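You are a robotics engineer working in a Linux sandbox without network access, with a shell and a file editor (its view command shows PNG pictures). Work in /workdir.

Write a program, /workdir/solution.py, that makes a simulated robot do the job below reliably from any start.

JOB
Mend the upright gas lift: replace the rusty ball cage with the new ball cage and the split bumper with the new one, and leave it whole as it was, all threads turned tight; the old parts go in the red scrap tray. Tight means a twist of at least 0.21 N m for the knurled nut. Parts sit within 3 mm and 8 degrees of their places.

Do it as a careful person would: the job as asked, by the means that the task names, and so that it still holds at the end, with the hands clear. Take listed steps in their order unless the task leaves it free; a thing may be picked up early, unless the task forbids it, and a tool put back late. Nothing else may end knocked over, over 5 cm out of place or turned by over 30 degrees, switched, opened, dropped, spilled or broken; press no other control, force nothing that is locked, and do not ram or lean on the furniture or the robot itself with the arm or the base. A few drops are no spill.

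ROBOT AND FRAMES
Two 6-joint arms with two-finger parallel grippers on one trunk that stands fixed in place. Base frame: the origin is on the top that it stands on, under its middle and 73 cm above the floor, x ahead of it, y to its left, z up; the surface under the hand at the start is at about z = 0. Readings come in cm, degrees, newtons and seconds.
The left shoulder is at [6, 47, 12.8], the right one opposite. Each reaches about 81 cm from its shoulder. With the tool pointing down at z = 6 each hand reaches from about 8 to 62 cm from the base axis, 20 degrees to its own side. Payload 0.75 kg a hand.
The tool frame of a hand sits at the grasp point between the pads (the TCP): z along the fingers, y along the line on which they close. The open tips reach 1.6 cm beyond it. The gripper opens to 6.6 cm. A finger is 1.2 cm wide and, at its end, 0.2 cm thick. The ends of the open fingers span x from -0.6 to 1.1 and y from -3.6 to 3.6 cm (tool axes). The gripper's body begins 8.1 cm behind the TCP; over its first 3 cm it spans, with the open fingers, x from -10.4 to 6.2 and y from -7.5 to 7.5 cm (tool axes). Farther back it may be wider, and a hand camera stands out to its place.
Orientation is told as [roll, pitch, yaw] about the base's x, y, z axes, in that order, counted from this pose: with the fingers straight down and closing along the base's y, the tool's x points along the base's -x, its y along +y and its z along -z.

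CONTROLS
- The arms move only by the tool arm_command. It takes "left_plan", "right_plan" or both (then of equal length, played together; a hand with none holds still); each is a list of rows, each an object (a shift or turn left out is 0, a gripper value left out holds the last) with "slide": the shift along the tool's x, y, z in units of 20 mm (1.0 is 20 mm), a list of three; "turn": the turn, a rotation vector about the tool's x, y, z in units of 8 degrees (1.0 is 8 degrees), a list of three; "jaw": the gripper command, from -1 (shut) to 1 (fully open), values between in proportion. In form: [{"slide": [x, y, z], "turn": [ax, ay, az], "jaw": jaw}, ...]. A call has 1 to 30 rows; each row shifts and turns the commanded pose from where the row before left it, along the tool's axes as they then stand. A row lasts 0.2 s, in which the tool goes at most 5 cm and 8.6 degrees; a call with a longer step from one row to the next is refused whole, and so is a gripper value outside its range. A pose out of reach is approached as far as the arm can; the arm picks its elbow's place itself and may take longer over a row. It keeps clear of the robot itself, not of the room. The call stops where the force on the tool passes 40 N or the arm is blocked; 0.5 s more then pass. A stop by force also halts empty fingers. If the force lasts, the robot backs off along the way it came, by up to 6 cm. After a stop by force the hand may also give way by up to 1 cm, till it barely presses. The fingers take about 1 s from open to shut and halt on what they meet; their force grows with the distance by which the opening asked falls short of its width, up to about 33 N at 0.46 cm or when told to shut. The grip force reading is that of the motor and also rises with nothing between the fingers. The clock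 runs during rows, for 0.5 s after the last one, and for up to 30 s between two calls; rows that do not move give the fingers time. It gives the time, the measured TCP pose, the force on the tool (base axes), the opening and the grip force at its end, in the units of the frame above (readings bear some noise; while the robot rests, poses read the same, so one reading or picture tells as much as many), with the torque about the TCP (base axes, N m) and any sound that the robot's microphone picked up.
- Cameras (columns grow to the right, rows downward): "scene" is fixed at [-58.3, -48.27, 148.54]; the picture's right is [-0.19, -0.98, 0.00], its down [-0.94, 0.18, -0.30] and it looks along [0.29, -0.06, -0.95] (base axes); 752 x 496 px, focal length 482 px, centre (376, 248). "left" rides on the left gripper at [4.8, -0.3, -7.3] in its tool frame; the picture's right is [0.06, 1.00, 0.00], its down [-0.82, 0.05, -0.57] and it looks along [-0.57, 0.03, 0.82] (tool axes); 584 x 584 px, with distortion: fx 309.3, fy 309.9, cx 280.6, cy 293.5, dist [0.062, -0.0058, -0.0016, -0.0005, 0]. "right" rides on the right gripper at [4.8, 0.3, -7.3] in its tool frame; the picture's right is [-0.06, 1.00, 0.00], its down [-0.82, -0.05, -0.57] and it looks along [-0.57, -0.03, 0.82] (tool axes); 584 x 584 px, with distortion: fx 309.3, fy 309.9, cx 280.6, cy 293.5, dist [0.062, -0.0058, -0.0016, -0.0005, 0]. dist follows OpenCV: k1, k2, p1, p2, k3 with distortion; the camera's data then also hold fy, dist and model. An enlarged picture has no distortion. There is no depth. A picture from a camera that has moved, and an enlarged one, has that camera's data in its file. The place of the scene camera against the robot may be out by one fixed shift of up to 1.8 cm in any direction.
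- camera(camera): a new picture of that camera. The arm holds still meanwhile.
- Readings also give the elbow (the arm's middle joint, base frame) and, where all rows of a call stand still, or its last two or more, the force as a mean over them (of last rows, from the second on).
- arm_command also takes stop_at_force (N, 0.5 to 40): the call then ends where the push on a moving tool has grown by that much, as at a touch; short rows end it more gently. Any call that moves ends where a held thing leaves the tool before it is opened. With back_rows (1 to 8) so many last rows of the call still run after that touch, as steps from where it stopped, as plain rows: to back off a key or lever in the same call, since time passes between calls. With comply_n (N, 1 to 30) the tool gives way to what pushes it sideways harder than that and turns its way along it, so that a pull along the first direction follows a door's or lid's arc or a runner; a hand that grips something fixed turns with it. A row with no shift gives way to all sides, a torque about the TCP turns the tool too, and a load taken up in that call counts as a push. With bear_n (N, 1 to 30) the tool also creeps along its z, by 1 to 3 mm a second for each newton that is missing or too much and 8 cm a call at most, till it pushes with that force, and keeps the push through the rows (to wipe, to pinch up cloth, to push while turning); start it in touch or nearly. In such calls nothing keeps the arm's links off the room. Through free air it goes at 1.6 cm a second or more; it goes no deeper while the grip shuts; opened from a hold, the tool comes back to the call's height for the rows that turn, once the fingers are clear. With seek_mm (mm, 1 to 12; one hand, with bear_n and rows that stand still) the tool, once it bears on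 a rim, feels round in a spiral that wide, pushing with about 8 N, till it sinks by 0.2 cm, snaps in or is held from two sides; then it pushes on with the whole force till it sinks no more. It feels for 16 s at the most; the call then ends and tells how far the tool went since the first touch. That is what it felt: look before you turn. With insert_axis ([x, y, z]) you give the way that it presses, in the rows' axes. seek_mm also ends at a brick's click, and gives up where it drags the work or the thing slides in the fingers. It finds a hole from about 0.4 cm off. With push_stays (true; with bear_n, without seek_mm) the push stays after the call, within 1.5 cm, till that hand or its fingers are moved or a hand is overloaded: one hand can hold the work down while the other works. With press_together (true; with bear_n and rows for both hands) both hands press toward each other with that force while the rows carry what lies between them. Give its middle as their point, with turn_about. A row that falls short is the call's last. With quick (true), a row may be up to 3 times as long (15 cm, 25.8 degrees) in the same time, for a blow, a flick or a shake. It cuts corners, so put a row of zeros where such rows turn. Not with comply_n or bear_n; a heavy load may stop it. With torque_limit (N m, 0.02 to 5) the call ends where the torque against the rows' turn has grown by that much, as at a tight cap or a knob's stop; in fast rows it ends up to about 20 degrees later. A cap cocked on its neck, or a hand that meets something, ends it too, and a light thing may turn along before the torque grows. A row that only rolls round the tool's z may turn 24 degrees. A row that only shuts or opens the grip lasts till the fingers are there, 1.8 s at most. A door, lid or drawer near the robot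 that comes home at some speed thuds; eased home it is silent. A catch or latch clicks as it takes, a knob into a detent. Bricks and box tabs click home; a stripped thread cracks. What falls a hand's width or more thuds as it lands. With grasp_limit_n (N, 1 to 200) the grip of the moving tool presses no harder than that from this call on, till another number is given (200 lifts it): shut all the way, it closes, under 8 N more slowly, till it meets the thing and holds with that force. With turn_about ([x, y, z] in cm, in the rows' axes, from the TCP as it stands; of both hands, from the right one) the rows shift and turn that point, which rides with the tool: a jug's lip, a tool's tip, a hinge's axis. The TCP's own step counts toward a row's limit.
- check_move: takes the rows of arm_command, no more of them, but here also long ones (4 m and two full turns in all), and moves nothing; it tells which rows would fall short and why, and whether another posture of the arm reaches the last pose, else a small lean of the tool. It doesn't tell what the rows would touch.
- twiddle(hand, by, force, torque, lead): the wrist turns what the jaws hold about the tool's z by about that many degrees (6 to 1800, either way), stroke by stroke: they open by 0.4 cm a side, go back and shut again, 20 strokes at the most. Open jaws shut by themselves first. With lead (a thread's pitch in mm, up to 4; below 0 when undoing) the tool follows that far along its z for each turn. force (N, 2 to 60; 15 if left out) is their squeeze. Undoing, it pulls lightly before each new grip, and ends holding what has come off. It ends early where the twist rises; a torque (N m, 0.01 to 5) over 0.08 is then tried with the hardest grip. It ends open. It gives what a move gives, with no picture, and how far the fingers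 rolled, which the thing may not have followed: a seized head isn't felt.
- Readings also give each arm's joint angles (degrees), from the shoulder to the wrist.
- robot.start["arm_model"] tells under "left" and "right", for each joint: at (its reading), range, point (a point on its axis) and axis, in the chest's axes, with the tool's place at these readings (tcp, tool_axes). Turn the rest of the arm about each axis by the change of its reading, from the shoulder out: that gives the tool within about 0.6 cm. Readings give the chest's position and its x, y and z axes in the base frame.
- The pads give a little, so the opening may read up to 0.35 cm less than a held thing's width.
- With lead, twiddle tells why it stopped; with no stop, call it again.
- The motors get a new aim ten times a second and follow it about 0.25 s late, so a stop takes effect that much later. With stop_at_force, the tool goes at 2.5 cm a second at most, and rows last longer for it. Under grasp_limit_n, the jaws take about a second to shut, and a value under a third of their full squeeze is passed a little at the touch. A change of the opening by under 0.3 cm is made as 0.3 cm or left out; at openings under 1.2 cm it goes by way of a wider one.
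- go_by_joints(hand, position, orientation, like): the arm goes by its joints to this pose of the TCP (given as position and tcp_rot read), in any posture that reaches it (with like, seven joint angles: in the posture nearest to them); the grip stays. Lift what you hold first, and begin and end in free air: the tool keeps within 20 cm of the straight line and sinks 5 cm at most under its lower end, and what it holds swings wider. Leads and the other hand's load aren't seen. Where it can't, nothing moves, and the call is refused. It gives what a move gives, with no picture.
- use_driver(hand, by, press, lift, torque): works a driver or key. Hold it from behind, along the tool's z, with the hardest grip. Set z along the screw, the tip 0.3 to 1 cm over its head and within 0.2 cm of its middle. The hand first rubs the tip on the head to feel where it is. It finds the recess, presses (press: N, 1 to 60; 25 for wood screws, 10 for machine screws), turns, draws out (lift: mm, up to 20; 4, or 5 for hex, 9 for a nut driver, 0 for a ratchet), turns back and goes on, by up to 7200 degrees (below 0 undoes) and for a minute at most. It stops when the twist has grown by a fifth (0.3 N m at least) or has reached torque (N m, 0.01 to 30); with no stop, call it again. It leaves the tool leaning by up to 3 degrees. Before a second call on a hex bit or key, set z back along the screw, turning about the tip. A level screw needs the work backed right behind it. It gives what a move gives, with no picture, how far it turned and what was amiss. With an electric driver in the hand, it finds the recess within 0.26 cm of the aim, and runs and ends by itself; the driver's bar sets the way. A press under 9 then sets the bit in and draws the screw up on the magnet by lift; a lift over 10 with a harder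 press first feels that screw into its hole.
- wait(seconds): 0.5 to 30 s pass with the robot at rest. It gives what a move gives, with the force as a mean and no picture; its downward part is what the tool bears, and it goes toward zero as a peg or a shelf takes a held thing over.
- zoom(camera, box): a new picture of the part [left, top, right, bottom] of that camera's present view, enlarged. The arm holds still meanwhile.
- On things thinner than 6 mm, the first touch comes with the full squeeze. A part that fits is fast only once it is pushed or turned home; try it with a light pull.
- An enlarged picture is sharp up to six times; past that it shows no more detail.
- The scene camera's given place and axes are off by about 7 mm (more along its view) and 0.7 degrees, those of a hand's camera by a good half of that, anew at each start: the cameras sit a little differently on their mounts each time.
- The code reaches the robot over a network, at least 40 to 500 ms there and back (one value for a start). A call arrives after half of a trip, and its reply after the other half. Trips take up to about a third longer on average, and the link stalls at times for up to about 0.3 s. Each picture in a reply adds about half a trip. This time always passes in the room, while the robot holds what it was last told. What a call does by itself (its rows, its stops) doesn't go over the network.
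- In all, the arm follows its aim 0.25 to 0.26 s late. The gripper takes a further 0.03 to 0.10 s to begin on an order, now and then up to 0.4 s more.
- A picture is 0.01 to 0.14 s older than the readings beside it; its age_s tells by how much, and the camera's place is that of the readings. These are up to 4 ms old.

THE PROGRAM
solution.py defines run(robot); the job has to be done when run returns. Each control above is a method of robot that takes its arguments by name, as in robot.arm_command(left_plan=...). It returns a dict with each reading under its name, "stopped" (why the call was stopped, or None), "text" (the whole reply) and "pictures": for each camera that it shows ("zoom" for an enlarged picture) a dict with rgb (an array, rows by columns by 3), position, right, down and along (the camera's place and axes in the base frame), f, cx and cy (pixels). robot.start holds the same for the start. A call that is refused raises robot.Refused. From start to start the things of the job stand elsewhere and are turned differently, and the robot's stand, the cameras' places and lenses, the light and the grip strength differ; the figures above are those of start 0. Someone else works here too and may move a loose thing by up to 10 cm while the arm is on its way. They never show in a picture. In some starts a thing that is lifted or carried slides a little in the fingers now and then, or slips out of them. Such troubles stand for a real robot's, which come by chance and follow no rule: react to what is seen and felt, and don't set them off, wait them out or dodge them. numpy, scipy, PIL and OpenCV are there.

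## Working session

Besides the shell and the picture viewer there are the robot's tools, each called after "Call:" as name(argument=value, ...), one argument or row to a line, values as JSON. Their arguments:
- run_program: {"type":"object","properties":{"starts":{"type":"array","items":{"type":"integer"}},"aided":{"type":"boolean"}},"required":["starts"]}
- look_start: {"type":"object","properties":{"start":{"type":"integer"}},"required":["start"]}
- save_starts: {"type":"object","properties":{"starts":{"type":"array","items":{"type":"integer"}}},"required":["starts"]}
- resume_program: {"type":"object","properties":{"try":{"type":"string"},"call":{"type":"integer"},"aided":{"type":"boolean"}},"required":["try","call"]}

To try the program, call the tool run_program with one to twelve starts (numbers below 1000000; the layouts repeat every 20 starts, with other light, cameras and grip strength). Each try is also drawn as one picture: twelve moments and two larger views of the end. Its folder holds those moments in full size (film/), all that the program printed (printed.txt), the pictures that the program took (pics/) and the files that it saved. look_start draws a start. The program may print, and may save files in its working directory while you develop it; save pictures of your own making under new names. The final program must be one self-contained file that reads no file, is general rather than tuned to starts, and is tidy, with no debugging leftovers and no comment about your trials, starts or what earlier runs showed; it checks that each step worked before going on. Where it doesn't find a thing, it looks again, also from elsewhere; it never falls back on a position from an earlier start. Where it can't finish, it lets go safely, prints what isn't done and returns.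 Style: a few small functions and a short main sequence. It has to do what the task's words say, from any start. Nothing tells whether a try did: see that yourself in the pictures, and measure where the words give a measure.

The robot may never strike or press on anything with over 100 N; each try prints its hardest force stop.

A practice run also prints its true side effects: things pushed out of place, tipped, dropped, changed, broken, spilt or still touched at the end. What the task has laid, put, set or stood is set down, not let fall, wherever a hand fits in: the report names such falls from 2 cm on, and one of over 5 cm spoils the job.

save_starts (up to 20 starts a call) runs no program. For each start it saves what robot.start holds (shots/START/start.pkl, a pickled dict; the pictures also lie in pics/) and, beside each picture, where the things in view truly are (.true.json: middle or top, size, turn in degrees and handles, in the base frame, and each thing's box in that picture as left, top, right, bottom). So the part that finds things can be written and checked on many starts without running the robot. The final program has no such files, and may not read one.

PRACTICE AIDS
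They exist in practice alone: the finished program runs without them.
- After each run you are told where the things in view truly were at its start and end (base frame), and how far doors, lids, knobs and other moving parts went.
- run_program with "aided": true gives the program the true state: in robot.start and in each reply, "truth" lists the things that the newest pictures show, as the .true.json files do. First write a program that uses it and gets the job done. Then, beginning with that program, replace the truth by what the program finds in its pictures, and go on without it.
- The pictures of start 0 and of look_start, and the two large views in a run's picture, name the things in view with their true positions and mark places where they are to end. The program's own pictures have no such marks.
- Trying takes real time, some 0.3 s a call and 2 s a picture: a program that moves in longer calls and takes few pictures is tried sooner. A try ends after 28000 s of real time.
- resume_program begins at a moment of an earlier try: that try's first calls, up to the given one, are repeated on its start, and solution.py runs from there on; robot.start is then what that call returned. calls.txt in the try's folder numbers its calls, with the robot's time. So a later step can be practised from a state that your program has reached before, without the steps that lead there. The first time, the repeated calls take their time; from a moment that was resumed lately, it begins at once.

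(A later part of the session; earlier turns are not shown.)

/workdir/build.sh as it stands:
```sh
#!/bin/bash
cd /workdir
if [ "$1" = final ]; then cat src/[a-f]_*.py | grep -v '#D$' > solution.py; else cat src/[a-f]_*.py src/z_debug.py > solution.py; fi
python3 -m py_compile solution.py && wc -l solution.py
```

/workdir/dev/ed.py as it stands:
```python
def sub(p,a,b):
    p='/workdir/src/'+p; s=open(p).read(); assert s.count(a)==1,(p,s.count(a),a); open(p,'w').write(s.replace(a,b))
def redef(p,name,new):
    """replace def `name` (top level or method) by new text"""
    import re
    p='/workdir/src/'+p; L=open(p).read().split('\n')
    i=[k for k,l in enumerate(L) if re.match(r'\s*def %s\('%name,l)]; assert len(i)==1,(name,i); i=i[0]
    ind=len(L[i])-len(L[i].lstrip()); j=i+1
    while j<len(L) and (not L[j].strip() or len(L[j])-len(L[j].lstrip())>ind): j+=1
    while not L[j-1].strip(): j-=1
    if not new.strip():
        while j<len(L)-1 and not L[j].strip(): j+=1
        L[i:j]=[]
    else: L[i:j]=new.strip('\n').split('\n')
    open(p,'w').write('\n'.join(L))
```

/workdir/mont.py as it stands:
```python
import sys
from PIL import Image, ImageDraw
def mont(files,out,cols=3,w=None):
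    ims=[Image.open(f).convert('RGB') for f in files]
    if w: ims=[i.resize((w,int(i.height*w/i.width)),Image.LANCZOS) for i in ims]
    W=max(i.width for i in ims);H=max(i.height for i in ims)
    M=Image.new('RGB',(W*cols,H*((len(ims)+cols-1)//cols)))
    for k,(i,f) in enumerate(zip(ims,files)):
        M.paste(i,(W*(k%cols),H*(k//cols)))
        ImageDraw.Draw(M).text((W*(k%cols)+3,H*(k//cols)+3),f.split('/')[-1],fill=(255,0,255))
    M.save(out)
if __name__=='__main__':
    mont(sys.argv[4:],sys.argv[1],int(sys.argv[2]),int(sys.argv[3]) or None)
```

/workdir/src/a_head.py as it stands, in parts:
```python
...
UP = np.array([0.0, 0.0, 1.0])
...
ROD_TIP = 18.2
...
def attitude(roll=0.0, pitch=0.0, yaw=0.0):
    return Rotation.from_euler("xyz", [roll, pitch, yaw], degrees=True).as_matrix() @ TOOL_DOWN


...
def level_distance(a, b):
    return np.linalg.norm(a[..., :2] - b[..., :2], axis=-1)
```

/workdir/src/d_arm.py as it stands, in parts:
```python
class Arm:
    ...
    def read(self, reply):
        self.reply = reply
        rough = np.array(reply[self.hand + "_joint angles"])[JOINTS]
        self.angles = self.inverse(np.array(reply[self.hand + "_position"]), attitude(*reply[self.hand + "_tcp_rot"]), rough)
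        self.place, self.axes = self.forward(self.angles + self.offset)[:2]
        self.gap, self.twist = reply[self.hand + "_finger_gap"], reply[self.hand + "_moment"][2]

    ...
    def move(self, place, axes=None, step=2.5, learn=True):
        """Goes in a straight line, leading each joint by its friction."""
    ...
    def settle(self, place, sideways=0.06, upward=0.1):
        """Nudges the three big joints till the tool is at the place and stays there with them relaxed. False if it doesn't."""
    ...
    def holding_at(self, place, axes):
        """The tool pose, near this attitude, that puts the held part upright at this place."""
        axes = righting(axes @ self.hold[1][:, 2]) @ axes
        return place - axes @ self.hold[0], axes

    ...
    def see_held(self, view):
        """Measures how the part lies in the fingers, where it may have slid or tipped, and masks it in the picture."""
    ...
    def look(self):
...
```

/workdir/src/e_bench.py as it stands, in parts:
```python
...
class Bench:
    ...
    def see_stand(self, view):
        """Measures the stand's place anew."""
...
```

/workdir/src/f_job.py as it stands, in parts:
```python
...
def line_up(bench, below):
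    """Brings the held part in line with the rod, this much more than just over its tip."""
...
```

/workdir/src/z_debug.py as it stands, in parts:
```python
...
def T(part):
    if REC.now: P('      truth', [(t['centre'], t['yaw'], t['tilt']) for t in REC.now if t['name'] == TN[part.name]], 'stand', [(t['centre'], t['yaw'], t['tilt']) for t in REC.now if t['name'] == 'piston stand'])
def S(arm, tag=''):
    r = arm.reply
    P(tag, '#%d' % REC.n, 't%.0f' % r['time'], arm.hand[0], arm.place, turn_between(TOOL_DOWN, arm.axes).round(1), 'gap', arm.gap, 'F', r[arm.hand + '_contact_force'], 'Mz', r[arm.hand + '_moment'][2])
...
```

View /workdir/runs/018_start0/film.png

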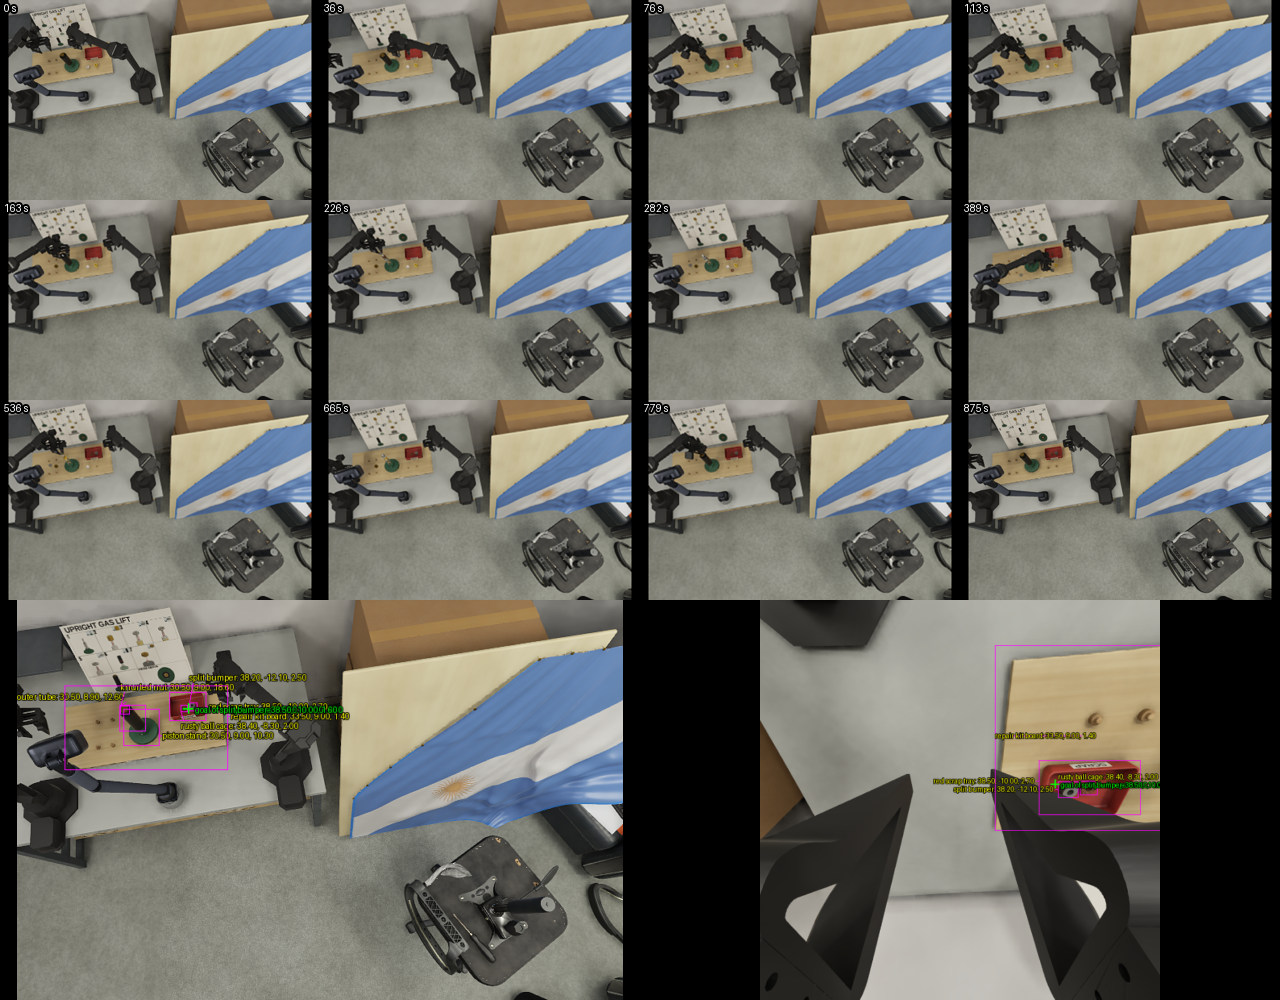

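```bash
cd /workdir && awk '/STEP screw_on/{f=1} f' runs/018_start12/out.txt | cut -c1-210 | head -70; nproc; free -g | head -2
```

```text
STEP screw_on the knurled nut
   spotted? the knurled nut [32.92 27.87 0.96] 0.94 tone [-0.75 -0.92 -1.67] dist 15
   spotted? the knurled nut [32.86 27.83 0.99] 0.94 tone [-0.74 -0.91 -1.68] dist 12
shut the knurled nut #464 t784 l [32.85 27.89 2.72] [0.4 0.6 0.4] gap 2.89 F [-1.3, 2.1, 0.2] Mz -0.08
      truth [([32.7, 27.0, 1.9], -85.0, 0)] stand [([30.5, 14.0, 10.3], -90.0, 0)]
      off [-0.01 0.06 0.02]
   held the knurled nut [-0.03 0. 1.73] lean [0.7 0.36] 0.88 1 0
   held the knurled nut [-0.04 -0. 1.74] lean [0.5 0.36] 0.95 1 0
   stand [31.14 14.97 1.08] 0.73
   held the knurled nut [-0.02 -0.01 1.71] lean [0.23 0.37] 0.98 1 0
   stand [31.14 14.92 1.09] 0.87
lined up #484 t813 l [31.14 14.85 21.35] [ 0.3 -0.2 -0.7] gap 2.70 F [4.7, -5.0, 1.8] Mz -0.04
      truth [([30.8, 13.9, 20.4], -72.0, 1)] stand [([30.5, 14.0, 10.3], -90.0, 0)]
     lower 18.03 [0. 0.] [-0.07 -0.07 0.13] [2.3, -3.4, 8.7]
     lower 17.50 [0. 0.] [-0.06 -0.06 0.65] [1.7, -4.3, 14.0]
     lower 17.50 [0.12 0. ] [-0.18 -0.06 0.65] [0.7, -3.3, 13.9]
     lower 17.50 [0. 0.12] [-0.05 -0.17 0.66] [3.2, -5.0, 14.6]
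     lower 17.50 [-0.12 0. ] [ 0.06 -0.07 0.65] [2.0, 0.2, 12.4]
     lower 17.50 [-0. -0.12] [-0.06 0.05 0.65] [-5.7, 6.4, 7.3]
     lower 17.50 [0.16 0.16] [-0.21 -0.22 0.65] [-4.0, 2.7, 8.8]
     lower 17.50 [-0.16 0.16] [ 0.1 -0.21 0.66] [3.7, -5.2, 15.0]
     lower 17.50 [-0.16 -0.16] [0.1 0.09 0.66] [-3.4, 6.3, 7.1]
     lower 17.50 [ 0.16 -0.16] [-0.15 0.02 0.65] [-8.3, 8.2, 4.3]
      truth [([30.8, 13.9, 20.0], -71.0, 1)] stand [([30.5, 14.0, 10.3], -90.0, 0)]
SETBACK #494 the knurled nut sticks on the rod
STEP screw_on the knurled nut
   held the knurled nut [ 0.17 -0.07 1.46] lean [0.91 0.37] 0.33 1 0
   held the knurled nut [-0.31 -0.01 1.71] lean [0.3 0.37] 0.97 9 0
   stand [31.15 14.96 1. ] 0.72
   held the knurled nut [-0.29 -0.01 1.7 ] lean [-0.07 0.37] 0.96 1 0
   stand [31.17 14.92 1.1 ] 0.90
lined up #501 t836 l [30.83 14.95 21.26] [ 0.5 -0.2 -0.1] gap 2.70 F [-2.9, 4.9, -4.5] Mz -0.07
      truth [([30.5, 14.0, 20.3], -71.0, 1)] stand [([30.5, 14.0, 10.3], -90.0, 0)]
     lower 17.98 [0. 0.] [-0.01 -0.09 0.14] [0.4, -0.2, 4.4]
     lower 17.50 [0. 0.] [-0. -0.02 0.07] [6.2, -8.8, 3.7]
   held the knurled nut [-0.28 -0.01 1.7 ] lean [-0.59 0.37] 0.96 1 0
      truth [([30.5, 14.0, 19.4], -71.0, 0)] stand [([30.5, 14.0, 10.3], -90.0, 0)]
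nut set #504 t838 l [30.87 14.91 20.36] [ 0.4 -0.1 0. ] gap 2.70 F [6.2, -8.8, 3.7] Mz -0.10
      truth [([30.5, 14.0, 19.4], -71.0, 0)] stand [([30.5, 14.0, 10.3], -90.0, 0)]
grip nut, rise 0.68 #511 t854 l [31.19 14.89 20.51] [ -0.3 -0.3 114.2] gap 2.70 F [-1.8, 2.9, -0.4] Mz -0.03
      truth [([30.5, 14.0, 19.3], 94.0, 0)] stand [([30.5, 14.0, 10.3], -90.0, 0)]
grip nut, rise 0.54 #517 t870 l [31.15 14.96 20.46] [ -0.1 -0.3 114.3] gap 2.77 F [-5.1, 5.5, -0.2] Mz -0.09
      truth [([30.5, 14.0, 19.2], 144.0, 0)] stand [([30.5, 14.0, 10.3], -90.0, 0)]
grip nut, rise 0.44 #524 t887 l [31.15 14.94 20.15] [ 0.1 -0.3 114.7] gap 2.77 F [-0.7, 1.6, 0.1] Mz -0.13
      truth [([30.5, 14.0, 19.1], -171.0, 0)] stand [([30.5, 14.0, 10.3], -90.0, 0)]
grip nut, rise 0.34 #532 t905 l [31.09 15.06 20.08] [ 0.4 -0.6 114.8] gap 2.81 F [0.9, -1.5, 1.4] Mz 0.02
      truth [([30.5, 14.0, 19.0], -124.0, 0)] stand [([30.5, 14.0, 10.3], -90.0, 0)]
grip nut, rise 0.20 #538 t919 l [31.11 14.98 20.07] [ 0.4 -0.6 115. ] gap 2.85 F [0.4, 0.7, -0.8] Mz 0.06
      truth [([30.5, 14.0, 18.9], -75.0, 0)] stand [([30.5, 14.0, 10.3], -90.0, 0)]
grip nut, rise 0.08 #546 t936 l [31.15 14.91 19.83] [ 0.8 -0.5 115. ] gap 2.89 F [-1.1, -0.6, -0.3] Mz 0.06
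      truth [([30.5, 14.0, 18.8], -26.0, 0)] stand [([30.5, 14.0, 10.3], -90.0, 0)]
grip nut, rise -0.00 #552 t950 l [31.16 14.86 19.79] [ 0.9 -0.6 115. ] gap 2.89 F [0.1, 0.1, -0.5] Mz -0.06
      truth [([30.5, 14.0, 18.7], 24.0, 0)] stand [([30.5, 14.0, 10.3], -90.0, 0)]
  #553 arm_command STOPPED stopped in row 13 (left hand): the torque grew by the amount asked; the commanded pose is now the measured one
tighten, idle 0.17 #554 t956 l [31.07 14.96 19.79] [ 0.9 0.8 -22.5] gap 2.70 F [-2.7, 1.2, 0.4] Mz 0.40
tighten, idle 0.17 #555 t957 l [31.07 14.95 19.79] [ 1. 0.8 -24.3] gap 2.70 F [-0.4, -0.3, -0.2] Mz 0.56
      truth [([30.5, 14.0, 18.6], -92.0, 0)] stand [([30.5, 14.0, 10.3], -90.0, 0)]
END t968 0
2
               total        used        free      shared  buff/cache   available
Mem:               3           0           3           0           0           3
```

```bash
cd /workdir && ls runs/018_start12/dbg | tr '\n' ' ' | cut -c1-1500; python3 mont.py /tmp/m.png 4 400 $(ls runs/018_start12/dbg/0{3,4,5,6}*.jpg | tail -8)
```

```text
001.jpg 004.jpg 005.jpg 007.jpg 009.jpg 011.jpg 013.jpg 017.jpg 018.jpg 020.jpg 022.jpg 024.jpg 027.jpg 033.jpg 034.jpg 043.jpg 050.jpg 056.jpg 063.jpg 070.jpg 076.jpg 085.jpg 088.jpg 096.jpg 103.jpg 106.jpg 114.jpg 122.jpg 125.jpg 132.jpg 141.jpg 144.jpg 154.jpg 156.jpg 163.jpg 169.jpg 174.jpg 179.jpg 188.jpg 191.jpg 198.jpg 205.jpg 208.jpg 217.jpg 219.jpg 236.jpg 242.jpg 247.jpg 252.jpg 254.jpg 268.jpg 271.jpg 273.jpg 279.jpg 282.jpg 288.jpg 292.jpg 295.jpg 297.jpg 303.jpg 306.jpg 308.jpg 313.jpg 317.jpg 321.jpg 325.jpg 328.jpg 330.jpg 340.jpg 343.jpg 345.jpg 351.jpg 355.jpg 358.jpg 362.jpg 365.jpg 367.jpg 373.jpg 376.jpg 378.jpg 391.jpg 395.jpg 397.jpg 401.jpg 405.jpg 407.jpg 416.jpg 419.jpg 421.jpg 444.jpg 449.jpg 453.jpg 457.jpg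 459.jpg 466.jpg 469.jpg 471.jpg 497.jpg 499.jpg 504.jpg 507.jpg 514.jpg 520.jpg 527.jpg 535.jpg 541.jpg 549.jpg 558.jpg bare.png top096.pkl top114.pkl top122.pkl top132.pkl top141.pkl top179.pkl top188.pkl top198.pkl top292.pkl top325.pkl top362.pkl top401.pkl top453.pkl 
```

```bash
cd /workdir && python3 - <<'EOF'
exec(open('/workdir/dev/ed.py').read())
redef('f_job.py','line_up','''def line_up(bench, below):
    """Brings the held part in line with the rod, this much more than just over its tip."""
    arm = bench.fitter
    arm.move(*arm.holding_at(bench.stand + (ROD_TIP + below + 0.7) * UP, attitude()), step=1)
    for looks in range(4):
        view = arm.look()
        arm.see_held(view)
        with suppress(Setback):
            bench.see_stand(view)
        target, axes = arm.holding_at(bench.stand + (ROD_TIP + below + 0.25) * UP, attitude())
        if looks and level_distance(arm.place, target) < 0.12:
            break
        arm.move(target, axes)
        arm.settle(target, 0.06, 0.15)
    S(arm, 'lined up %d' % looks); T(arm.part)  #D
''')
EOF
./build.sh
```

```text
1184 solution.py
```

Call:
run_program(
  starts=[1,2,3,5,6,7,9,10],
  aided=true,
)

```text
start 1: the program ran to its end; ended at 669 s after 470 calls; force stops 0; side effects: gl tube is still touched; picture: runs/019_start1/film.png
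truly, at the start (base frame, cm): new bumper middle [26.5, -6.0, 2.9], turned -90.0 degrees; new ball cage middle [26.5, 1.0, 2.4], turned -90.0 degrees; outer tube middle [30.5, 14.0, 12.6], turned -90.0 degrees; knurled nut middle [30.5, 14.0, 18.6], turned -90.0 degrees; red scrap tray top [38.5, -5.0, 1.6], turned -90.0 degrees; piston stand middle [30.5, 14.0, 10.3], turned -90.0 degrees; red scrap tray middle [38.5, -5.0, 2.7], turned -90.0 degrees; repair kit board middle [33.5, 14.0, 1.4], turned -90.0 degrees; gas lift leaflet middle [62.0, 13.5, 13.3], turned -89.0 degrees
truly, at the end (base frame, cm): outer tube middle [20.9, 34.0, 20.5], turned -90.0 degrees; knurled nut middle [32.5, 26.9, 1.9], turned -87.0 degrees; rusty ball cage middle [38.2, -2.6, 2.0], turned -78.0 degrees; split bumper middle [38.1, -6.9, 2.5], turned -89.0 degrees; red scrap tray top [38.5, -5.0, 1.6], turned -90.0 degrees; piston stand middle [30.5, 14.0, 10.3], turned -90.0 degrees; repair kit board middle [33.5, 14.0, 1.4], turned -90.0 degrees; red scrap tray middle [38.5, -5.0, 2.7], turned -90.0 degrees
Stopped, as the outer tube lies askew in the fingers. Not done: put on the outer tube, screw on the knurled nut

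start 2: the program ran to its end; ended at 913 s after 569 calls; force stops 0; side effects: none; picture: runs/019_start2/film.png
truly, at the start (base frame, cm): new bumper middle [26.5, -6.0, 2.9], turned -90.0 degrees; new ball cage middle [26.5, 1.0, 2.4], turned -90.0 degrees; outer tube middle [30.5, 14.0, 12.6], turned -90.0 degrees; knurled nut middle [30.5, 14.0, 18.6], turned -90.0 degrees; red scrap tray top [35.8, -4.1, 1.6], turned -99.0 degrees; piston stand middle [30.5, 14.0, 10.3], turned -90.0 degrees; red scrap tray middle [35.8, -4.1, 2.7], turned -99.0 degrees; repair kit board middle [33.5, 14.0, 1.4], turned -90.0 degrees; gas lift leaflet middle [60.7, 15.9, 13.3], turned -90.0 degrees
truly, at the end (base frame, cm): outer tube middle [30.5, 13.9, 12.6], turned -91.0 degrees; knurled nut middle [30.4, 14.0, 18.6], turned -86.0 degrees; rusty ball cage middle [35.3, -1.9, 2.0], turned -99.0 degrees; split bumper middle [34.9, -5.9, 2.5], turned -99.0 degrees; red scrap tray top [35.8, -4.1, 1.6], turned -99.0 degrees; piston stand middle [30.4, 14.0, 10.3], turned -91.0 degrees; repair kit board middle [33.5, 14.0, 1.4], turned -90.0 degrees; red scrap tray middle [35.8, -4.1, 2.7], turned -99.0 degrees

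start 3: the program ran to its end; ended at 810 s after 555 calls; force stops 0; side effects: none; picture: runs/019_start3/film.png
truly, at the start (base frame, cm): new bumper middle [26.5, -6.0, 2.9], turned -90.0 degrees; new ball cage middle [26.5, 1.0, 2.4], turned -90.0 degrees; outer tube middle [30.5, 14.0, 12.6], turned -90.0 degrees; knurled nut middle [30.5, 14.0, 18.6], turned -90.0 degrees; red scrap tray top [38.5, -5.0, 1.6], turned -90.0 degrees; piston stand middle [30.5, 14.0, 10.3], turned -90.0 degrees; red scrap tray middle [38.5, -5.0, 2.7], turned -90.0 degrees; repair kit board middle [33.5, 14.0, 1.4], turned -90.0 degrees; gas lift leaflet middle [60.2, 15.8, 13.3], turned -92.0 degrees
truly, at the end (base frame, cm): outer tube middle [30.5, 14.0, 12.6], turned -90.0 degrees; knurled nut middle [30.5, 14.0, 18.6], turned -87.0 degrees; rusty ball cage middle [38.0, -2.5, 2.0], turned -92.0 degrees; split bumper middle [37.9, -6.7, 2.5], turned -92.0 degrees; red scrap tray top [38.5, -5.0, 1.6], turned -90.0 degrees; piston stand middle [30.5, 14.0, 10.3], turned -90.0 degrees; repair kit board middle [33.5, 14.0, 1.4], turned -90.0 degrees; red scrap tray middle [38.5, -5.0, 2.7], turned -90.0 degrees

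start 5: the program ran to its end; ended at 764 s after 419 calls; force stops 0; side effects: none; picture: runs/019_start5/film.png
truly, at the start (base frame, cm): new bumper middle [26.5, -6.0, 2.9], turned -90.0 degrees; new ball cage middle [26.5, 1.0, 2.4], turned -90.0 degrees; outer tube middle [30.5, 14.0, 12.6], turned -90.0 degrees; knurled nut middle [30.5, 14.0, 18.6], turned -90.0 degrees; red scrap tray top [38.5, -5.0, 1.6], turned -90.0 degrees; piston stand middle [30.5, 14.0, 10.3], turned -90.0 degrees; repair kit board middle [33.5, 14.0, 1.4], turned -90.0 degrees; red scrap tray middle [38.5, -5.0, 2.7], turned -90.0 degrees; gas lift leaflet middle [60.9, 14.9, 13.3], turned -91.0 degrees
truly, at the end (base frame, cm): new bumper middle [30.5, 14.0, 14.6], turned -93.0 degrees; bearing washer middle [30.6, 14.0, 15.8], turned -94.0 degrees; new ball cage middle [26.5, 1.0, 2.4], turned -90.0 degrees; bearing washer middle [32.6, 32.6, 1.5], turned -130.0 degrees; outer tube middle [23.4, 43.2, 6.6], turned -89.0 degrees; knurled nut middle [32.5, 27.1, 1.9], turned -63.0 degrees; rusty ball cage middle [38.0, -2.6, 2.0], turned -90.0 degrees; split bumper middle [37.7, -6.6, 2.5], turned -93.0 degrees; red scrap tray top [38.5, -5.0, 1.6], turned -90.0 degrees; piston stand middle [30.5, 14.0, 10.3], turned -90.0 degrees; repair kit board middle [33.5, 14.0, 1.4], turned -90.0 degrees; red scrap tray middle [38.5, -5.0, 2.7], turned -90.0 degrees
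Stopped, as the new ball cage is not where it was. Not done: put on the new ball cage, put on the upper washer, put on the outer tube, screw on the knurled nut

start 6: the program ran to its end; ended at 774 s after 558 calls; force stops 0; side effects: none; picture: runs/019_start6/film.png
truly, at the start (base frame, cm): new bumper middle [26.5, -6.0, 2.9], turned -90.0 degrees; new ball cage middle [26.5, 1.0, 2.4], turned -90.0 degrees; outer tube middle [30.5, 14.0, 12.6], turned -90.0 degrees; knurled nut middle [30.5, 14.0, 18.6], turned -90.0 degrees; red scrap tray top [38.5, -5.0, 1.6], turned -90.0 degrees; red scrap tray middle [38.5, -5.0, 2.7], turned -90.0 degrees; piston stand middle [30.5, 14.0, 10.3], turned -90.0 degrees; repair kit board middle [33.5, 14.0, 1.4], turned -90.0 degrees; gas lift leaflet middle [61.0, 9.1, 13.3], turned -88.0 degrees
truly, at the end (base frame, cm): outer tube middle [30.5, 14.1, 12.6], turned -92.0 degrees; knurled nut middle [30.5, 14.0, 18.6], turned -75.0 degrees; rusty ball cage middle [37.8, -2.6, 2.0], turned -90.0 degrees; split bumper middle [37.6, -6.9, 2.5], turned -92.0 degrees; red scrap tray top [38.5, -5.0, 1.6], turned -90.0 degrees; piston stand middle [30.5, 14.0, 10.3], turned -90.0 degrees; repair kit board middle [33.5, 14.0, 1.4], turned -90.0 degrees; red scrap tray middle [38.5, -5.0, 2.7], turned -90.0 degrees

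start 7: the program ran to its end; ended at 802 s after 583 calls; force stops 0; side effects: none; picture: runs/019_start7/film.png
truly, at the start (base frame, cm): new bumper middle [26.5, -6.0, 2.9], turned -90.0 degrees; new ball cage middle [26.5, 1.0, 2.4], turned -90.0 degrees; outer tube middle [30.5, 14.0, 12.6], turned -90.0 degrees; knurled nut middle [30.5, 14.0, 18.6], turned -90.0 degrees; red scrap tray top [38.5, -5.0, 1.6], turned -90.0 degrees; piston stand middle [30.5, 14.0, 10.3], turned -90.0 degrees; red scrap tray middle [38.5, -5.0, 2.7], turned -90.0 degrees; repair kit board middle [33.5, 14.0, 1.4], turned -90.0 degrees; gas lift leaflet middle [61.9, 14.9, 13.3], turned -90.0 degrees
truly, at the end (base frame, cm): outer tube middle [30.6, 13.9, 12.6], turned -90.0 degrees; knurled nut middle [30.6, 14.0, 18.6], turned -87.0 degrees; rusty ball cage middle [37.9, -3.1, 2.0], turned -89.0 degrees; split bumper middle [37.8, -6.8, 2.5], turned -88.0 degrees; red scrap tray top [38.5, -5.0, 1.6], turned -90.0 degrees; piston stand middle [30.6, 14.0, 10.3], turned -91.0 degrees; repair kit board middle [33.5, 14.0, 1.4], turned -90.0 degrees; red scrap tray middle [38.5, -5.0, 2.7], turned -90.0 degrees

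start 9: the program ran to its end; ended at 764 s after 567 calls; force stops 0; side effects: none; picture: runs/019_start9/film.png
truly, at the start (base frame, cm): new bumper middle [26.5, -6.0, 2.9], turned -90.0 degrees; new ball cage middle [26.5, 1.0, 2.4], turned -90.0 degrees; outer tube middle [30.5, 14.0, 12.6], turned -90.0 degrees; knurled nut middle [30.5, 14.0, 18.6], turned -90.0 degrees; red scrap tray top [38.5, -5.0, 1.6], turned -90.0 degrees; piston stand middle [30.5, 14.0, 10.3], turned -90.0 degrees; red scrap tray middle [38.5, -5.0, 2.7], turned -90.0 degrees; repair kit board middle [33.5, 14.0, 1.4], turned -90.0 degrees; gas lift leaflet middle [60.7, 12.7, 13.3], turned -90.0 degrees
truly, at the end (base frame, cm): outer tube middle [30.5, 14.0, 12.6], turned -91.0 degrees; knurled nut middle [30.5, 14.0, 18.6], turned -100.0 degrees; rusty ball cage middle [37.4, -2.7, 2.0], turned -90.0 degrees; split bumper middle [37.6, -6.8, 2.5], turned -94.0 degrees; red scrap tray top [38.5, -5.0, 1.6], turned -90.0 degrees; piston stand middle [30.5, 14.0, 10.3], turned -90.0 degrees; repair kit board middle [33.5, 14.0, 1.4], turned -90.0 degrees; red scrap tray middle [38.5, -5.0, 2.7], turned -90.0 degrees

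start 10: the program ran to its end; ended at 858 s after 657 calls; force stops 0; side effects: none; picture: runs/019_start10/film.png
truly, at the start (base frame, cm): new bumper middle [26.5, -11.0, 2.9], turned -90.0 degrees; new ball cage middle [26.5, -4.0, 2.4], turned -90.0 degrees; outer tube middle [30.5, 9.0, 12.6], turned -90.0 degrees; knurled nut middle [30.5, 9.0, 18.6], turned -90.0 degrees; red scrap tray top [38.5, -10.0, 1.6], turned -90.0 degrees; red scrap tray middle [38.5, -10.0, 2.7], turned -90.0 degrees; piston stand middle [30.5, 9.0, 10.3], turned -90.0 degrees; repair kit board middle [33.5, 9.0, 1.4], turned -90.0 degrees; gas lift leaflet middle [60.7, 0.5, 13.3], turned -89.0 degrees
truly, at the end (base frame, cm): outer tube middle [30.6, 8.9, 12.6], turned -96.0 degrees; knurled nut middle [30.5, 8.9, 18.6], turned -70.0 degrees; rusty ball cage middle [38.2, -7.7, 2.0], turned -93.0 degrees; split bumper middle [38.1, -11.9, 2.5], turned -92.0 degrees; red scrap tray top [38.5, -10.0, 1.6], turned -90.0 degrees; piston stand middle [30.5, 8.9, 10.3], turned -90.0 degrees; red scrap tray middle [38.5, -10.0, 2.7], turned -90.0 degrees; repair kit board middle [33.5, 9.0, 1.4], turned -90.0 degrees
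```

```bash
cd /workdir && for s in 1 2 3 5 6 7 9 10; do echo == $s; grep -E "SETBACK|GAVE|END|unsettled|tighten|lined up [123]" runs/019_start$s/out.txt | cut -c1-150; done
```

```text
== 1
lined up 1 #301 t469 l [31.42 13.91 21.5 ] [ 0.2 -0.3 0.4] gap 2.38 F [1.6, -0.8, 1.2] Mz -0.10
lined up 1 #343 t518 l [31.32 13.97 21.15] [ 0.6 -0.3 -0.3] gap 2.49 F [0.9, 0.5, -1.1] Mz -0.03
lined up 1 #378 t556 l [31.29 13.93 21.22] [0.3 0.4 0.1] gap 2.49 F [-3.8, 3.8, -3.9] Mz 0.12
lined up 1 #417 t599 l [31.32 13.95 21.22] [-0.3 0.2 -0.2] gap 2.44 F [-0.1, 0.3, -1.7] Mz 0.03
SETBACK #444 the outer tube lies askew in the fingers
SETBACK #448 the outer tube lies askew in the fingers
SETBACK #452 the outer tube lies askew in the fingers
SETBACK #456 the outer tube lies askew in the fingers
SETBACK #460 the outer tube lies askew in the fingers
SETBACK #464 the outer tube lies askew in the fingers
GAVE UP Traceback (most recent call last):
END t668 2
== 2
   unsettled [-0.05 0.19 -0.26]
lined up 1 #279 t487 l [30.78 13.5 21.85] [-0.1 -0.4 -0.3] gap 2.37 F [1.6, -1.9, -0.7] Mz 0.13
lined up 1 #329 t550 l [30.64 13.51 21.27] [ 0.4 0.8 -0.2] gap 2.48 F [-0.1, 0.0, -1.8] Mz 0.00
SETBACK #349 the new ball cage is not where it was
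lined up 1 #378 t619 l [30.78 13.42 21.23] [ 0.2 0.7 -0. ] gap 2.31 F [3.4, -4.4, 1.9] Mz 0.11
lined up 1 #417 t670 l [30.75 13.39 21.29] [-0.5 0.2 -0.3] gap 2.48 F [0.6, -0.9, -0.7] Mz 0.02
lined up 1 #459 t726 l [30.78 13.37 28.33] [ 0.7 1.5 -0.1] gap 4.96 F [-2.5, 4.0, -7.2] Mz -0.02
lined up 1 #506 t786 l [30.45 13.53 21.26] [0.3 0. 0.1] gap 2.69 F [0.0, 3.0, -1.8] Mz -0.07
tighten, idle 0.15 #561 t900 l [30.33 13.49 19.96] [ 0.8 0.6 -19. ] gap 2.69 F [-3.1, 3.1, -0.1] Mz 0.45
tighten, idle 0.15 #562 t901 l [30.3 13.5 19.96] [ 0.7 0.7 -20.9] gap 2.69 F [-2.1, 1.6, -0.2] Mz 0.55
END t912 0
== 3
lined up 1 #273 t444 l [32.14 14.34 21.68] [-0.5 -0.8 0.1] gap 2.35 F [3.2, -5.1, 1.5] Mz 0.01
lined up 1 #314 t490 l [32.21 14.41 21.1 ] [ 0.5 -0.5 0.2] gap 2.48 F [4.2, -5.6, 2.4] Mz -0.03
lined up 1 #348 t528 l [32.12 14.43 21.25] [-0.2 0.2 -0.3] gap 2.48 F [1.4, -1.0, -1.6] Mz 0.02
lined up 1 #391 t577 l [32.09 14.38 21.3 ] [-1. 0.5 -0.4] gap 2.45 F [1.4, -1.7, -0.8] Mz -0.02
lined up 1 #429 t624 l [32.17 14.23 28.38] [ 0.1 0.7 -0.2] gap 4.96 F [3.4, -3.8, -1.1] Mz 0.12
   unsettled [ 0.08 -0.05 0.06]
lined up 1 #496 t699 l [31.64 14.4 21.13] [ 0.5 -0.4 0.2] gap 2.69 F [-7.1, 7.6, -4.9] Mz 0.10
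tighten, idle 0.13 #548 t800 l [31.76 14.31 19.7 ] [ 0.8 0. 22.8] gap 2.69 F [1.0, -3.4, 2.9] Mz 0.61
END t810 0
== 5
SETBACK #112 stopped in row 8 (left hand): the held thing left the tool; the commanded pose is now the measured one
   unsettled [-0.09 0.17 -0.41]
lined up 1 #288 t538 l [30.3 13.77 22.1 ] [-0.3 -0.5 0.5] gap 2.35 F [0.6, 0.5, -1.3] Mz 0.01
lined up 1 #329 t596 l [30.22 13.87 20.96] [-0. 0.2 -0.5] gap 2.48 F [-0.3, -1.6, -0.6] Mz 0.02
SETBACK #349 the new ball cage is not where it was
SETBACK #360 the new ball cage is not where it was
SETBACK #371 the new ball cage is not where it was
SETBACK #382 the new ball cage is not where it was
SETBACK #393 the new ball cage is not where it was
SETBACK #414 the new ball cage is not where it was
GAVE UP Traceback (most recent call last):
END t742 4
== 6
lined up 1 #279 t431 l [30.9 14.28 21.75] [ 0.3 0.5 -0.4] gap 2.20 F [-0.9, 1.1, -1.1] Mz -0.01
lined up 1 #323 t476 l [31.13 14.19 21.04] [0.5 0. 0.3] gap 2.48 F [3.6, -4.4, 0.3] Mz -0.02
   unsettled [ 0.12 -0.16 -0. ]
lined up 1 #370 t526 l [30.85 14.25 21.25] [ 0.3 0.4 -0.1] gap 2.43 F [2.0, -2.3, 1.1] Mz -0.04
lined up 1 #407 t566 l [31.05 14.23 21.29] [-0.8 0.2 -0.2] gap 2.45 F [1.2, -1.2, -1.2] Mz 0.05
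lined up 1 #448 t612 l [30.93 14.23 28.21] [ 0.7 1.2 -0.3] gap 4.97 F [-2.9, 3.7, -7.8] Mz 0.00
lined up 1 #500 t667 l [30.78 14.22 21.22] [ 0.5 -0.2 -0.1] gap 2.86 F [2.2, -2.2, 0.6] Mz 0.00
tighten, idle 0.15 #551 t765 l [30.62 14.24 19.87] [ 0.9 0.2 -9.2] gap 2.68 F [1.7, -5.1, 3.2] Mz 0.56
END t774 0
== 7
lined up 1 #262 t403 l [29.77 13.2 21.99] [-0.2 -0.6 -0.1] gap 2.38 F [2.9, -4.0, 1.7] Mz 0.05
SETBACK #283 the lower washer is not where it was
lined up 1 #309 t452 l [29.64 13.29 21.16] [-0.1 0.1 -0.1] gap 2.30 F [0.3, -1.3, -0.2] Mz 0.07
SETBACK #327 the new ball cage is not where it was
SETBACK #336 the new ball cage is not where it was
SETBACK #345 the new ball cage is not where it was
   unsettled [ 0.02 -0.07 -0.07]
lined up 1 #393 t557 l [29.68 13.25 21.15] [-0.1 0. -0.2] gap 2.30 F [-2.0, 3.6, -3.5] Mz -0.04
lined up 1 #433 t598 l [29.76 13.23 21.09] [ 0.4 -0.1 0.4] gap 2.50 F [-0.5, 2.8, -2.1] Mz -0.11
lined up 1 #470 t639 l [29.7 13.09 28.09] [ 0.1 0.9 -0.4] gap 4.95 F [5.7, -9.7, 2.9] Mz 0.15
lined up 1 #517 t687 l [29.42 13.17 21.22] [ 0.5 -4. 0.3] gap 2.69 F [0.4, 0.5, -1.1] Mz -0.09
tighten, idle 0.13 #576 t792 l [29.01 12.98 19.79] [ 0.2 -2.8 19.5] gap 2.69 F [-2.0, -0.2, 1.8] Mz 0.50
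END t802 0
== 9
   unsettled [-0.04 -0.03 -0.08]
   unsettled [-0.1 0.12 -0.08]
lined up 1 #293 t435 l [31.85 14.35 21.92] [ 0.2 -0.1 -0.3] gap 2.30 F [-3.3, 4.1, -3.6] Mz 0.01
lined up 1 #333 t475 l [31.8 14.44 21.37] [ 0.4 -0.1 -0.3] gap 2.48 F [1.4, 0.0, 0.7] Mz -0.02
lined up 1 #381 t524 l [31.81 14.33 21.42] [ 0.5 0.6 -0.6] gap 2.48 F [1.7, -1.9, 0.2] Mz -0.02
lined up 1 #418 t561 l [31.88 14.41 21.3 ] [-0.4 0.2 -0.4] gap 2.45 F [3.3, -4.2, 1.5] Mz 0.08
lined up 1 #460 t608 l [31.84 14.33 28.47] [-0.1 0.9 -0.2] gap 4.97 F [2.0, -3.2, -0.9] Mz -0.02
lined up 1 #509 t658 l [31.58 14.31 21.52] [ 0. -0.3 0. ] gap 2.84 F [1.9, -2.6, -1.1] Mz 0.04
tighten, idle 0.11 #559 t754 l [31.44 14.44 20.18] [ 0.5 0.4 -31.3] gap 2.66 F [-0.5, -0.9, 0.6] Mz 0.41
tighten, idle 0.11 #560 t754 l [31.44 14.43 20.18] [ 0.5 0.4 -33.2] gap 2.66 F [-1.2, 0.0, -0.2] Mz 0.52
END t764 0
== 10
   unsettled [-0.01 0.04 -0.14]
   unsettled [-0.02 -0.06 -0.13]
   unsettled [0.04 0.02 0.09]
   unsettled [ 0.02 -0.03 0.06]
lined up 1 #339 t484 l [30.94 8.76 21.46] [-0.1 -0.2 -0.2] gap 2.18 F [6.9, -9.2, 3.6] Mz 0.04
lined up 1 #385 t529 l [31.1 8.84 21.23] [ 0.2 -0.5 0.2] gap 2.48 F [-2.6, 2.7, -2.9] Mz -0.10
SETBACK #399 the lower washer sticks on the rod
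lined up 1 #410 t553 l [31.15 8.72 20.98] [ 0.4 -0.8 0.5] gap 2.48 F [1.4, 0.2, 0.2] Mz -0.11
lined up 1 #454 t598 l [31.07 8.74 21.03] [ 0.2 0.5 -0. ] gap 2.48 F [0.2, 1.4, -0.8] Mz -0.03
lined up 1 #497 t642 l [31.14 8.72 21.04] [-0.7 0.6 -0.2] gap 2.48 F [1.0, -0.7, 0.1] Mz 0.09
lined up 1 #539 t687 l [31.15 8.65 28.18] [-0.1 0.8 -0. ] gap 4.93 F [2.5, -1.7, -1.7] Mz -0.04
lined up 1 #595 t744 l [30.78 8.69 21.19] [ 0. -0.5 -0.4] gap 2.86 F [-2.1, 3.4, -3.6] Mz -0.11
tighten, idle 0.16 #649 t848 l [30.7 8.73 19.66] [ 0.8 0.2 -3.8] gap 2.69 F [1.2, -2.3, 1.9] Mz 0.47
tighten, idle 0.16 #650 t849 l [30.69 8.73 19.66] [ 0.8 0.2 -5.5] gap 2.70 F [-3.9, 2.6, 0.6] Mz 0.62
END t858 0
```

```bash
cd /workdir && awk '/STEP put_on the outer tube/{f=1} f' runs/019_start1/out.txt | cut -c1-200 | head -50; echo; awk '/STEP put_on the new ball cage/{f=1} f' runs/019_start5/out.txt | cut -c1-200 | head -50
```

```text
STEP put_on the outer tube
   spotted? the outer tube [23.99 42.74 1.17] 0.76 tone [-1.41 -1.29 -1. ] dist 23
   spotted? the outer tube [24. 42.72 1.19] 0.80 tone [-1.45 -1.34 -1.04] dist 21
shut the outer tube #442 t627 l [24.31 42.77 10.04] [-0.1 1. 0.9] gap 4.95 F [3.2, 1.1, 0.5] Mz -0.04
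      truth [([23.6, 42.8, 6.6], -89.0, 0)] stand [([30.5, 14.0, 10.3], -90.0, 0)]
      off [0.01 0.05 0.03]
   held the outer tube [ 0.28 -0. 8.93] lean [ 0.12 -0.05] 0.47 1 0
   held the outer tube [ 0.28 -0. 8.37] lean [ 0.11 -0.05] 0.50 9 0
   held the outer tube [0.04 0.02 8.48] lean [16.51 -0.12] 0.20 3 -15
   held the outer tube [ 0.34 -0.01 9.11] lean [-15.05 -0.12] 0.18 3 15
   held the outer tube [ 0.14 -0.01 9. ] lean [29.35 -0.1 ] 0.14 3 -30
   held the outer tube [ 0.27 -0.02 8.92] lean [-30.7 -0.12] 0.29 3 30
SETBACK #444 the outer tube lies askew in the fingers
STEP put_on the outer tube
   held the outer tube [ 0.32 -0.01 8.9 ] lean [-0.14 -0.01] 0.47 1 0
   held the outer tube [ 0.33 -0. 7.89] lean [-0.17 -0.09] 0.48 9 0
   held the outer tube [0.19 0. 8.59] lean [15.29 -0.12] 0.18 3 -15
   held the outer tube [ 0.37 -0.01 8.48] lean [-14.62 -0.13] 0.21 3 15
   held the outer tube [ 0.16 -0. 8.95] lean [29.39 -0.09] 0.17 3 -30
   held the outer tube [ 0.25 -0.05 8.82] lean [-27.58 -0.12] 0.19 3 30
SETBACK #448 the outer tube lies askew in the fingers
STEP put_on the outer tube
   held the outer tube [ 0.32 -0. 8.82] lean [-0.12 -0.05] 0.45 1 0
   held the outer tube [ 0.32 -0. 8.59] lean [-0.11 -0.04] 0.46 9 0
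   held the outer tube [ 0.03 -0.02 8.52] lean [16.35 -0.12] 0.16 3 -15
   held the outer tube [ 0.36 -0.03 8.73] lean [-14.2 -0.15] 0.19 3 15
   held the outer tube [0.21 0.02 8.8 ] lean [29.28 -0.08] 0.21 3 -30
   held the outer tube [ 0.34 -0.01 8.98] lean [-27.85 -0.13] 0.16 3 30
SETBACK #452 the outer tube lies askew in the fingers
STEP put_on the outer tube
   held the outer tube [0.33 0. 8.88] lean [-0.27 -0.06] 0.44 1 0
   held the outer tube [0.33 0. 8.64] lean [-0.17 -0.11] 0.46 9 0
   held the outer tube [0.11 0.01 8.49] lean [16.02 -0.12] 0.15 3 -15
   held the outer tube [ 0.38 -0.01 9.06] lean [-14.55 -0.09] 0.18 3 15
   held the outer tube [ 0.26 -0.04 8.58] lean [29.41 -0.11] 0.22 3 -30
   held the outer tube [ 0.23 -0.06 8.51] lean [-28.12 -0.09] 0.16 3 30
SETBACK #456 the outer tube lies askew in the fingers
STEP put_on the outer tube
   held the outer tube [ 0.32 -0.01 8.85] lean [-0.1 -0. ] 0.47 1 0
   held the outer tube [ 0.32 -0.01 8.62] lean [-0.09 -0.02] 0.49 9 0
   held the outer tube [ 0.27 -0.01 8.58] lean [14.97 -0.12] 0.21 3 -15
   held the outer tube [ 0.37 -0.03 8.76] lean [-14.36 -0.16] 0.21 3 15
   held the outer tube [0.18 0.01 8.52] lean [29.54 -0.09] 0.21 3 -30
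   held the outer tube [ 0.26 -0.02 8.46] lean [-28.91 -0.08] 0.16 3 30
SETBACK #460 the outer tube lies askew in the fingers
STEP put_on the outer tube
   held the outer tube [ 0.32 -0. 8.84] lean [-0.13 -0.08] 0.45 1 0
   held the outer tube [ 0.32 -0. 7.86] lean [-0.13 -0.06] 0.46 9 0
   held the outer tube [ 0.05 -0.02 8.52] lean [16.34 -0.12] 0.17 3 -15
   held the outer tube [ 0.36 -0.02 8.77] lean [-14.85 -0.11] 0.21 3 15

STEP put_on the new ball cage
   spotted? the new ball cage [27.02 27.13 -1.19] 0.56 tone [-0.27 -0.36 -0.42] dist 15
   spotted? the new ball cage [27.21 27.03 -1.08] 0.47 tone [-0.37 -0.45 -0.5 ] dist 12
SETBACK #349 the new ball cage is not where it was
STEP put_on the new ball cage
   spotted? the new ball cage [38.3 33.14 -0.56] 0.72 tone [-0.39 -0.46 -0.5 ] dist 32
   spotted? the new ball cage [39.1 32.97 -1.2 ] 0.52 tone [-0.31 -0.42 -0.51] dist 15
SETBACK #360 the new ball cage is not where it was
STEP put_on the new ball cage
   spotted? the new ball cage [38.32 33.2 -0.55] 0.79 tone [-0.36 -0.42 -0.46] dist 32
   spotted? the new ball cage [39.02 32.98 -0.74] 0.53 tone [-0.39 -0.5 -0.58] dist 15
SETBACK #371 the new ball cage is not where it was
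STEP put_on the new ball cage
   spotted? the new ball cage [38.33 33.15 -0.77] 0.76 tone [-0.39 -0.47 -0.51] dist 33
   spotted? the new ball cage [39.2 32.99 -1.2 ] 0.54 tone [-0.35 -0.46 -0.55] dist 15
SETBACK #382 the new ball cage is not where it was
STEP put_on the new ball cage
   spotted? the new ball cage [55.7 24.38 0.01] 0.70 tone [-1.18 -0.85 -0.8 ] dist 48
   spotted? the new ball cage [38.53 26.73 -1.56] 0.71 tone [-0.35 -0.43 -0.49] dist 33
   spotted? the new ball cage [38.29 33.1 -0.49] 0.76 tone [-0.32 -0.39 -0.43] dist 32
   spotted? the new ball cage [39.12 32.99 -0.99] 0.52 tone [-0.43 -0.53 -0.61] dist 15
SETBACK #393 the new ball cage is not where it was
STEP put_on the new ball cage
   spotted? the new ball cage [38.44 26.81 -1.03] 0.77 tone [-0.46 -0.53 -0.6 ] dist 32
   spotted? the new ball cage [37.98 -9.17 1.26] 0.82 tone [-0.46 -0.44 -0.21] dist 55
   spotted? the new ball cage [36.74 -8.04 1.21] 0.12 tone [-0.25 -0.86 -0.66] dist 14
SETBACK #414 the new ball cage is not where it was
GAVE UP Traceback (most recent call last):
  File "solution.py", line 1124, in run
    persist(bench, *steps[0])
    ~~~~~~~^^^^^^^^^^^^^^^^^^
  File "solution.py", line 1077, in persist
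    return step(bench, part)
  File "solution.py", line 965, in put_on
    bring_on(bench, part, part.seat + 0.05)
    ~~~~~~~~^^^^^^^^^^^^^^^^^^^^^^^^^^^^^^^
  File "solution.py", line 957, in bring_on
    fetch(bench, bench.fitter, part)
    ~~~~~^^^^^^^^^^^^^^^^^^^^^^^^^^^
  File "solution.py", line 859, in fetch
    pick_up(bench, ways[0][0], part, ways[0][1][1])
    ~~~~~~~^^^^^^^^^^^^^^^^^^^^^^^^^^^^^^^^^^^^^^^^
  File "solution.py", line 816, in pick_up
    raise Setback(part.name + " is not where it was")
<run_path>.Setback: the new ball cage is not where it was

END t742 4
```

```bash
cd /workdir && cat dev/load.py; ls runs/019_start1/dbg | tr '\n' ' ' | cut -c1-900; echo; python3 mont.py /tmp/m.png 3 584 $(ls runs/019_start1/dbg/*.jpg | awk -F/ '{n=substr($4,1,3)+0; if ((n>=95 && n<=118) || (n>=436&&n<=448)) print}' | head -9); grep -B2 -A14 "STEP take_off the outer" runs/019_start1/out.txt | cut -c1-180
```

```text
import pickle,glob,sys
for f in ('a_head','b_vision','c_find','d_arm','e_bench'): exec(''.join(l for l in open('/workdir/src/%s.py'%f) if not l.rstrip().endswith('#D')))
np.set_printoptions(precision=2,suppress=True,linewidth=220,floatmode='fixed',sign=' ')
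def P(*a): pass
def loadview(f):
    rgb,eye,axes,focal,centre,dist,board,masked,*rest=pickle.load(open(f,'rb'))
    v=View(dict(rgb=rgb,f=focal[0],fy=focal[1],cx=centre[0]+.5,cy=centre[1]+.5,dist=dist),eye,axes,board); v.masked=masked
    return v,rest
001.jpg 004.jpg 005.jpg 007.jpg 009.jpg 011.jpg 013.jpg 017.jpg 018.jpg 020.jpg 022.jpg 024.jpg 026.jpg 032.jpg 033.jpg 041.jpg 047.jpg 054.jpg 064.jpg 070.jpg 080.jpg 091.jpg 094.jpg 102.jpg 111.jpg 114.jpg 122.jpg 133.jpg 136.jpg 143.jpg 151.jpg 154.jpg 164.jpg 166.jpg 178.jpg 184.jpg 189.jpg 194.jpg 201.jpg 204.jpg 211.jpg 218.jpg 221.jpg 230.jpg 232.jpg 239.jpg 245.jpg 250.jpg 253.jpg 255.jpg 264.jpg 267.jpg 276.jpg 278.jpg 285.jpg 288.jpg 290.jpg 301.jpg 304.jpg 308.jpg 315.jpg 319.jpg 322.jpg 324.jpg 333.jpg 336.jpg 338.jpg 343.jpg 346.jpg 350.jpg 354.jpg 358.jpg 361.jpg 363.jpg 370.jpg 373.jpg 375.jpg 378.jpg 381.jpg 385.jpg 388.jpg 392.jpg 395.jpg 397.jpg 403.jpg 406.jpg 408.jpg 417.jpg 420.jpg 423.jpg 425.jpg 429.jpg 433.jpg 435.jpg 444.jpg 448.jpg 452.jpg 456.jpg 460.jpg 464.jpg 468.jpg bare.png top102.pkl top122.pkl top133.pkl top143.pkl top151.pkl top194.pkl top201.pkl top211

down the knurled nut #96 t148 l [33.01 26.85 3.18] [-0.1 0.7 0.6] gap 2.88 F [1.0, 0.7, 3.4] Mz -0.07
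      truth [([32.5, 26.9, 1.9], -87.0, 0)] stand [([30.5, 14.0, 10.3], -90.0, 0)]
STEP take_off the outer tube
   stand [31.03 13.93 1.15] 0.90
   on top the outer tube -0.10
shut the outer tube #108 t166 l [31.34 13.89 16.17] [ 0.3 -0.1 0. ] gap 4.95 F [1.8, -1.5, -0.9] Mz -0.04
      truth [([30.5, 13.9, 12.6], -90.0, 0)] stand [([30.5, 14.0, 10.3], -90.0, 0)]
      off [ 0.02 -0.05 0.02]
   held the outer tube [ 0.35 -0.08 8.96] lean [-0.03 0.57] 0.94 1 0
   stand [31.07 13.91 1.07] 0.84
   held the outer tube [ 0.33 -0.09 8.96] lean [0.02 0.64] 0.99 1 0
down the outer tube #116 t184 l [24.41 42.84 10.18] [-0. 0.1 0.7] gap 4.95 F [-2.1, 0.3, 11.1] Mz -0.06
      truth [([23.6, 42.8, 6.6], -89.0, 1)] stand [([30.5, 14.0, 10.3], -90.0, 0)]
STEP take_off the upper washer
   stand [31. 13.91 1.12] 0.89
   on top the upper washer 0.00
shut the upper washer #130 t204 l [31.36 13.9 18.67] [ 0.7 -0. -0.4] gap 2.49 F [0.2, 1.7, -1.1] Mz -0.04
```

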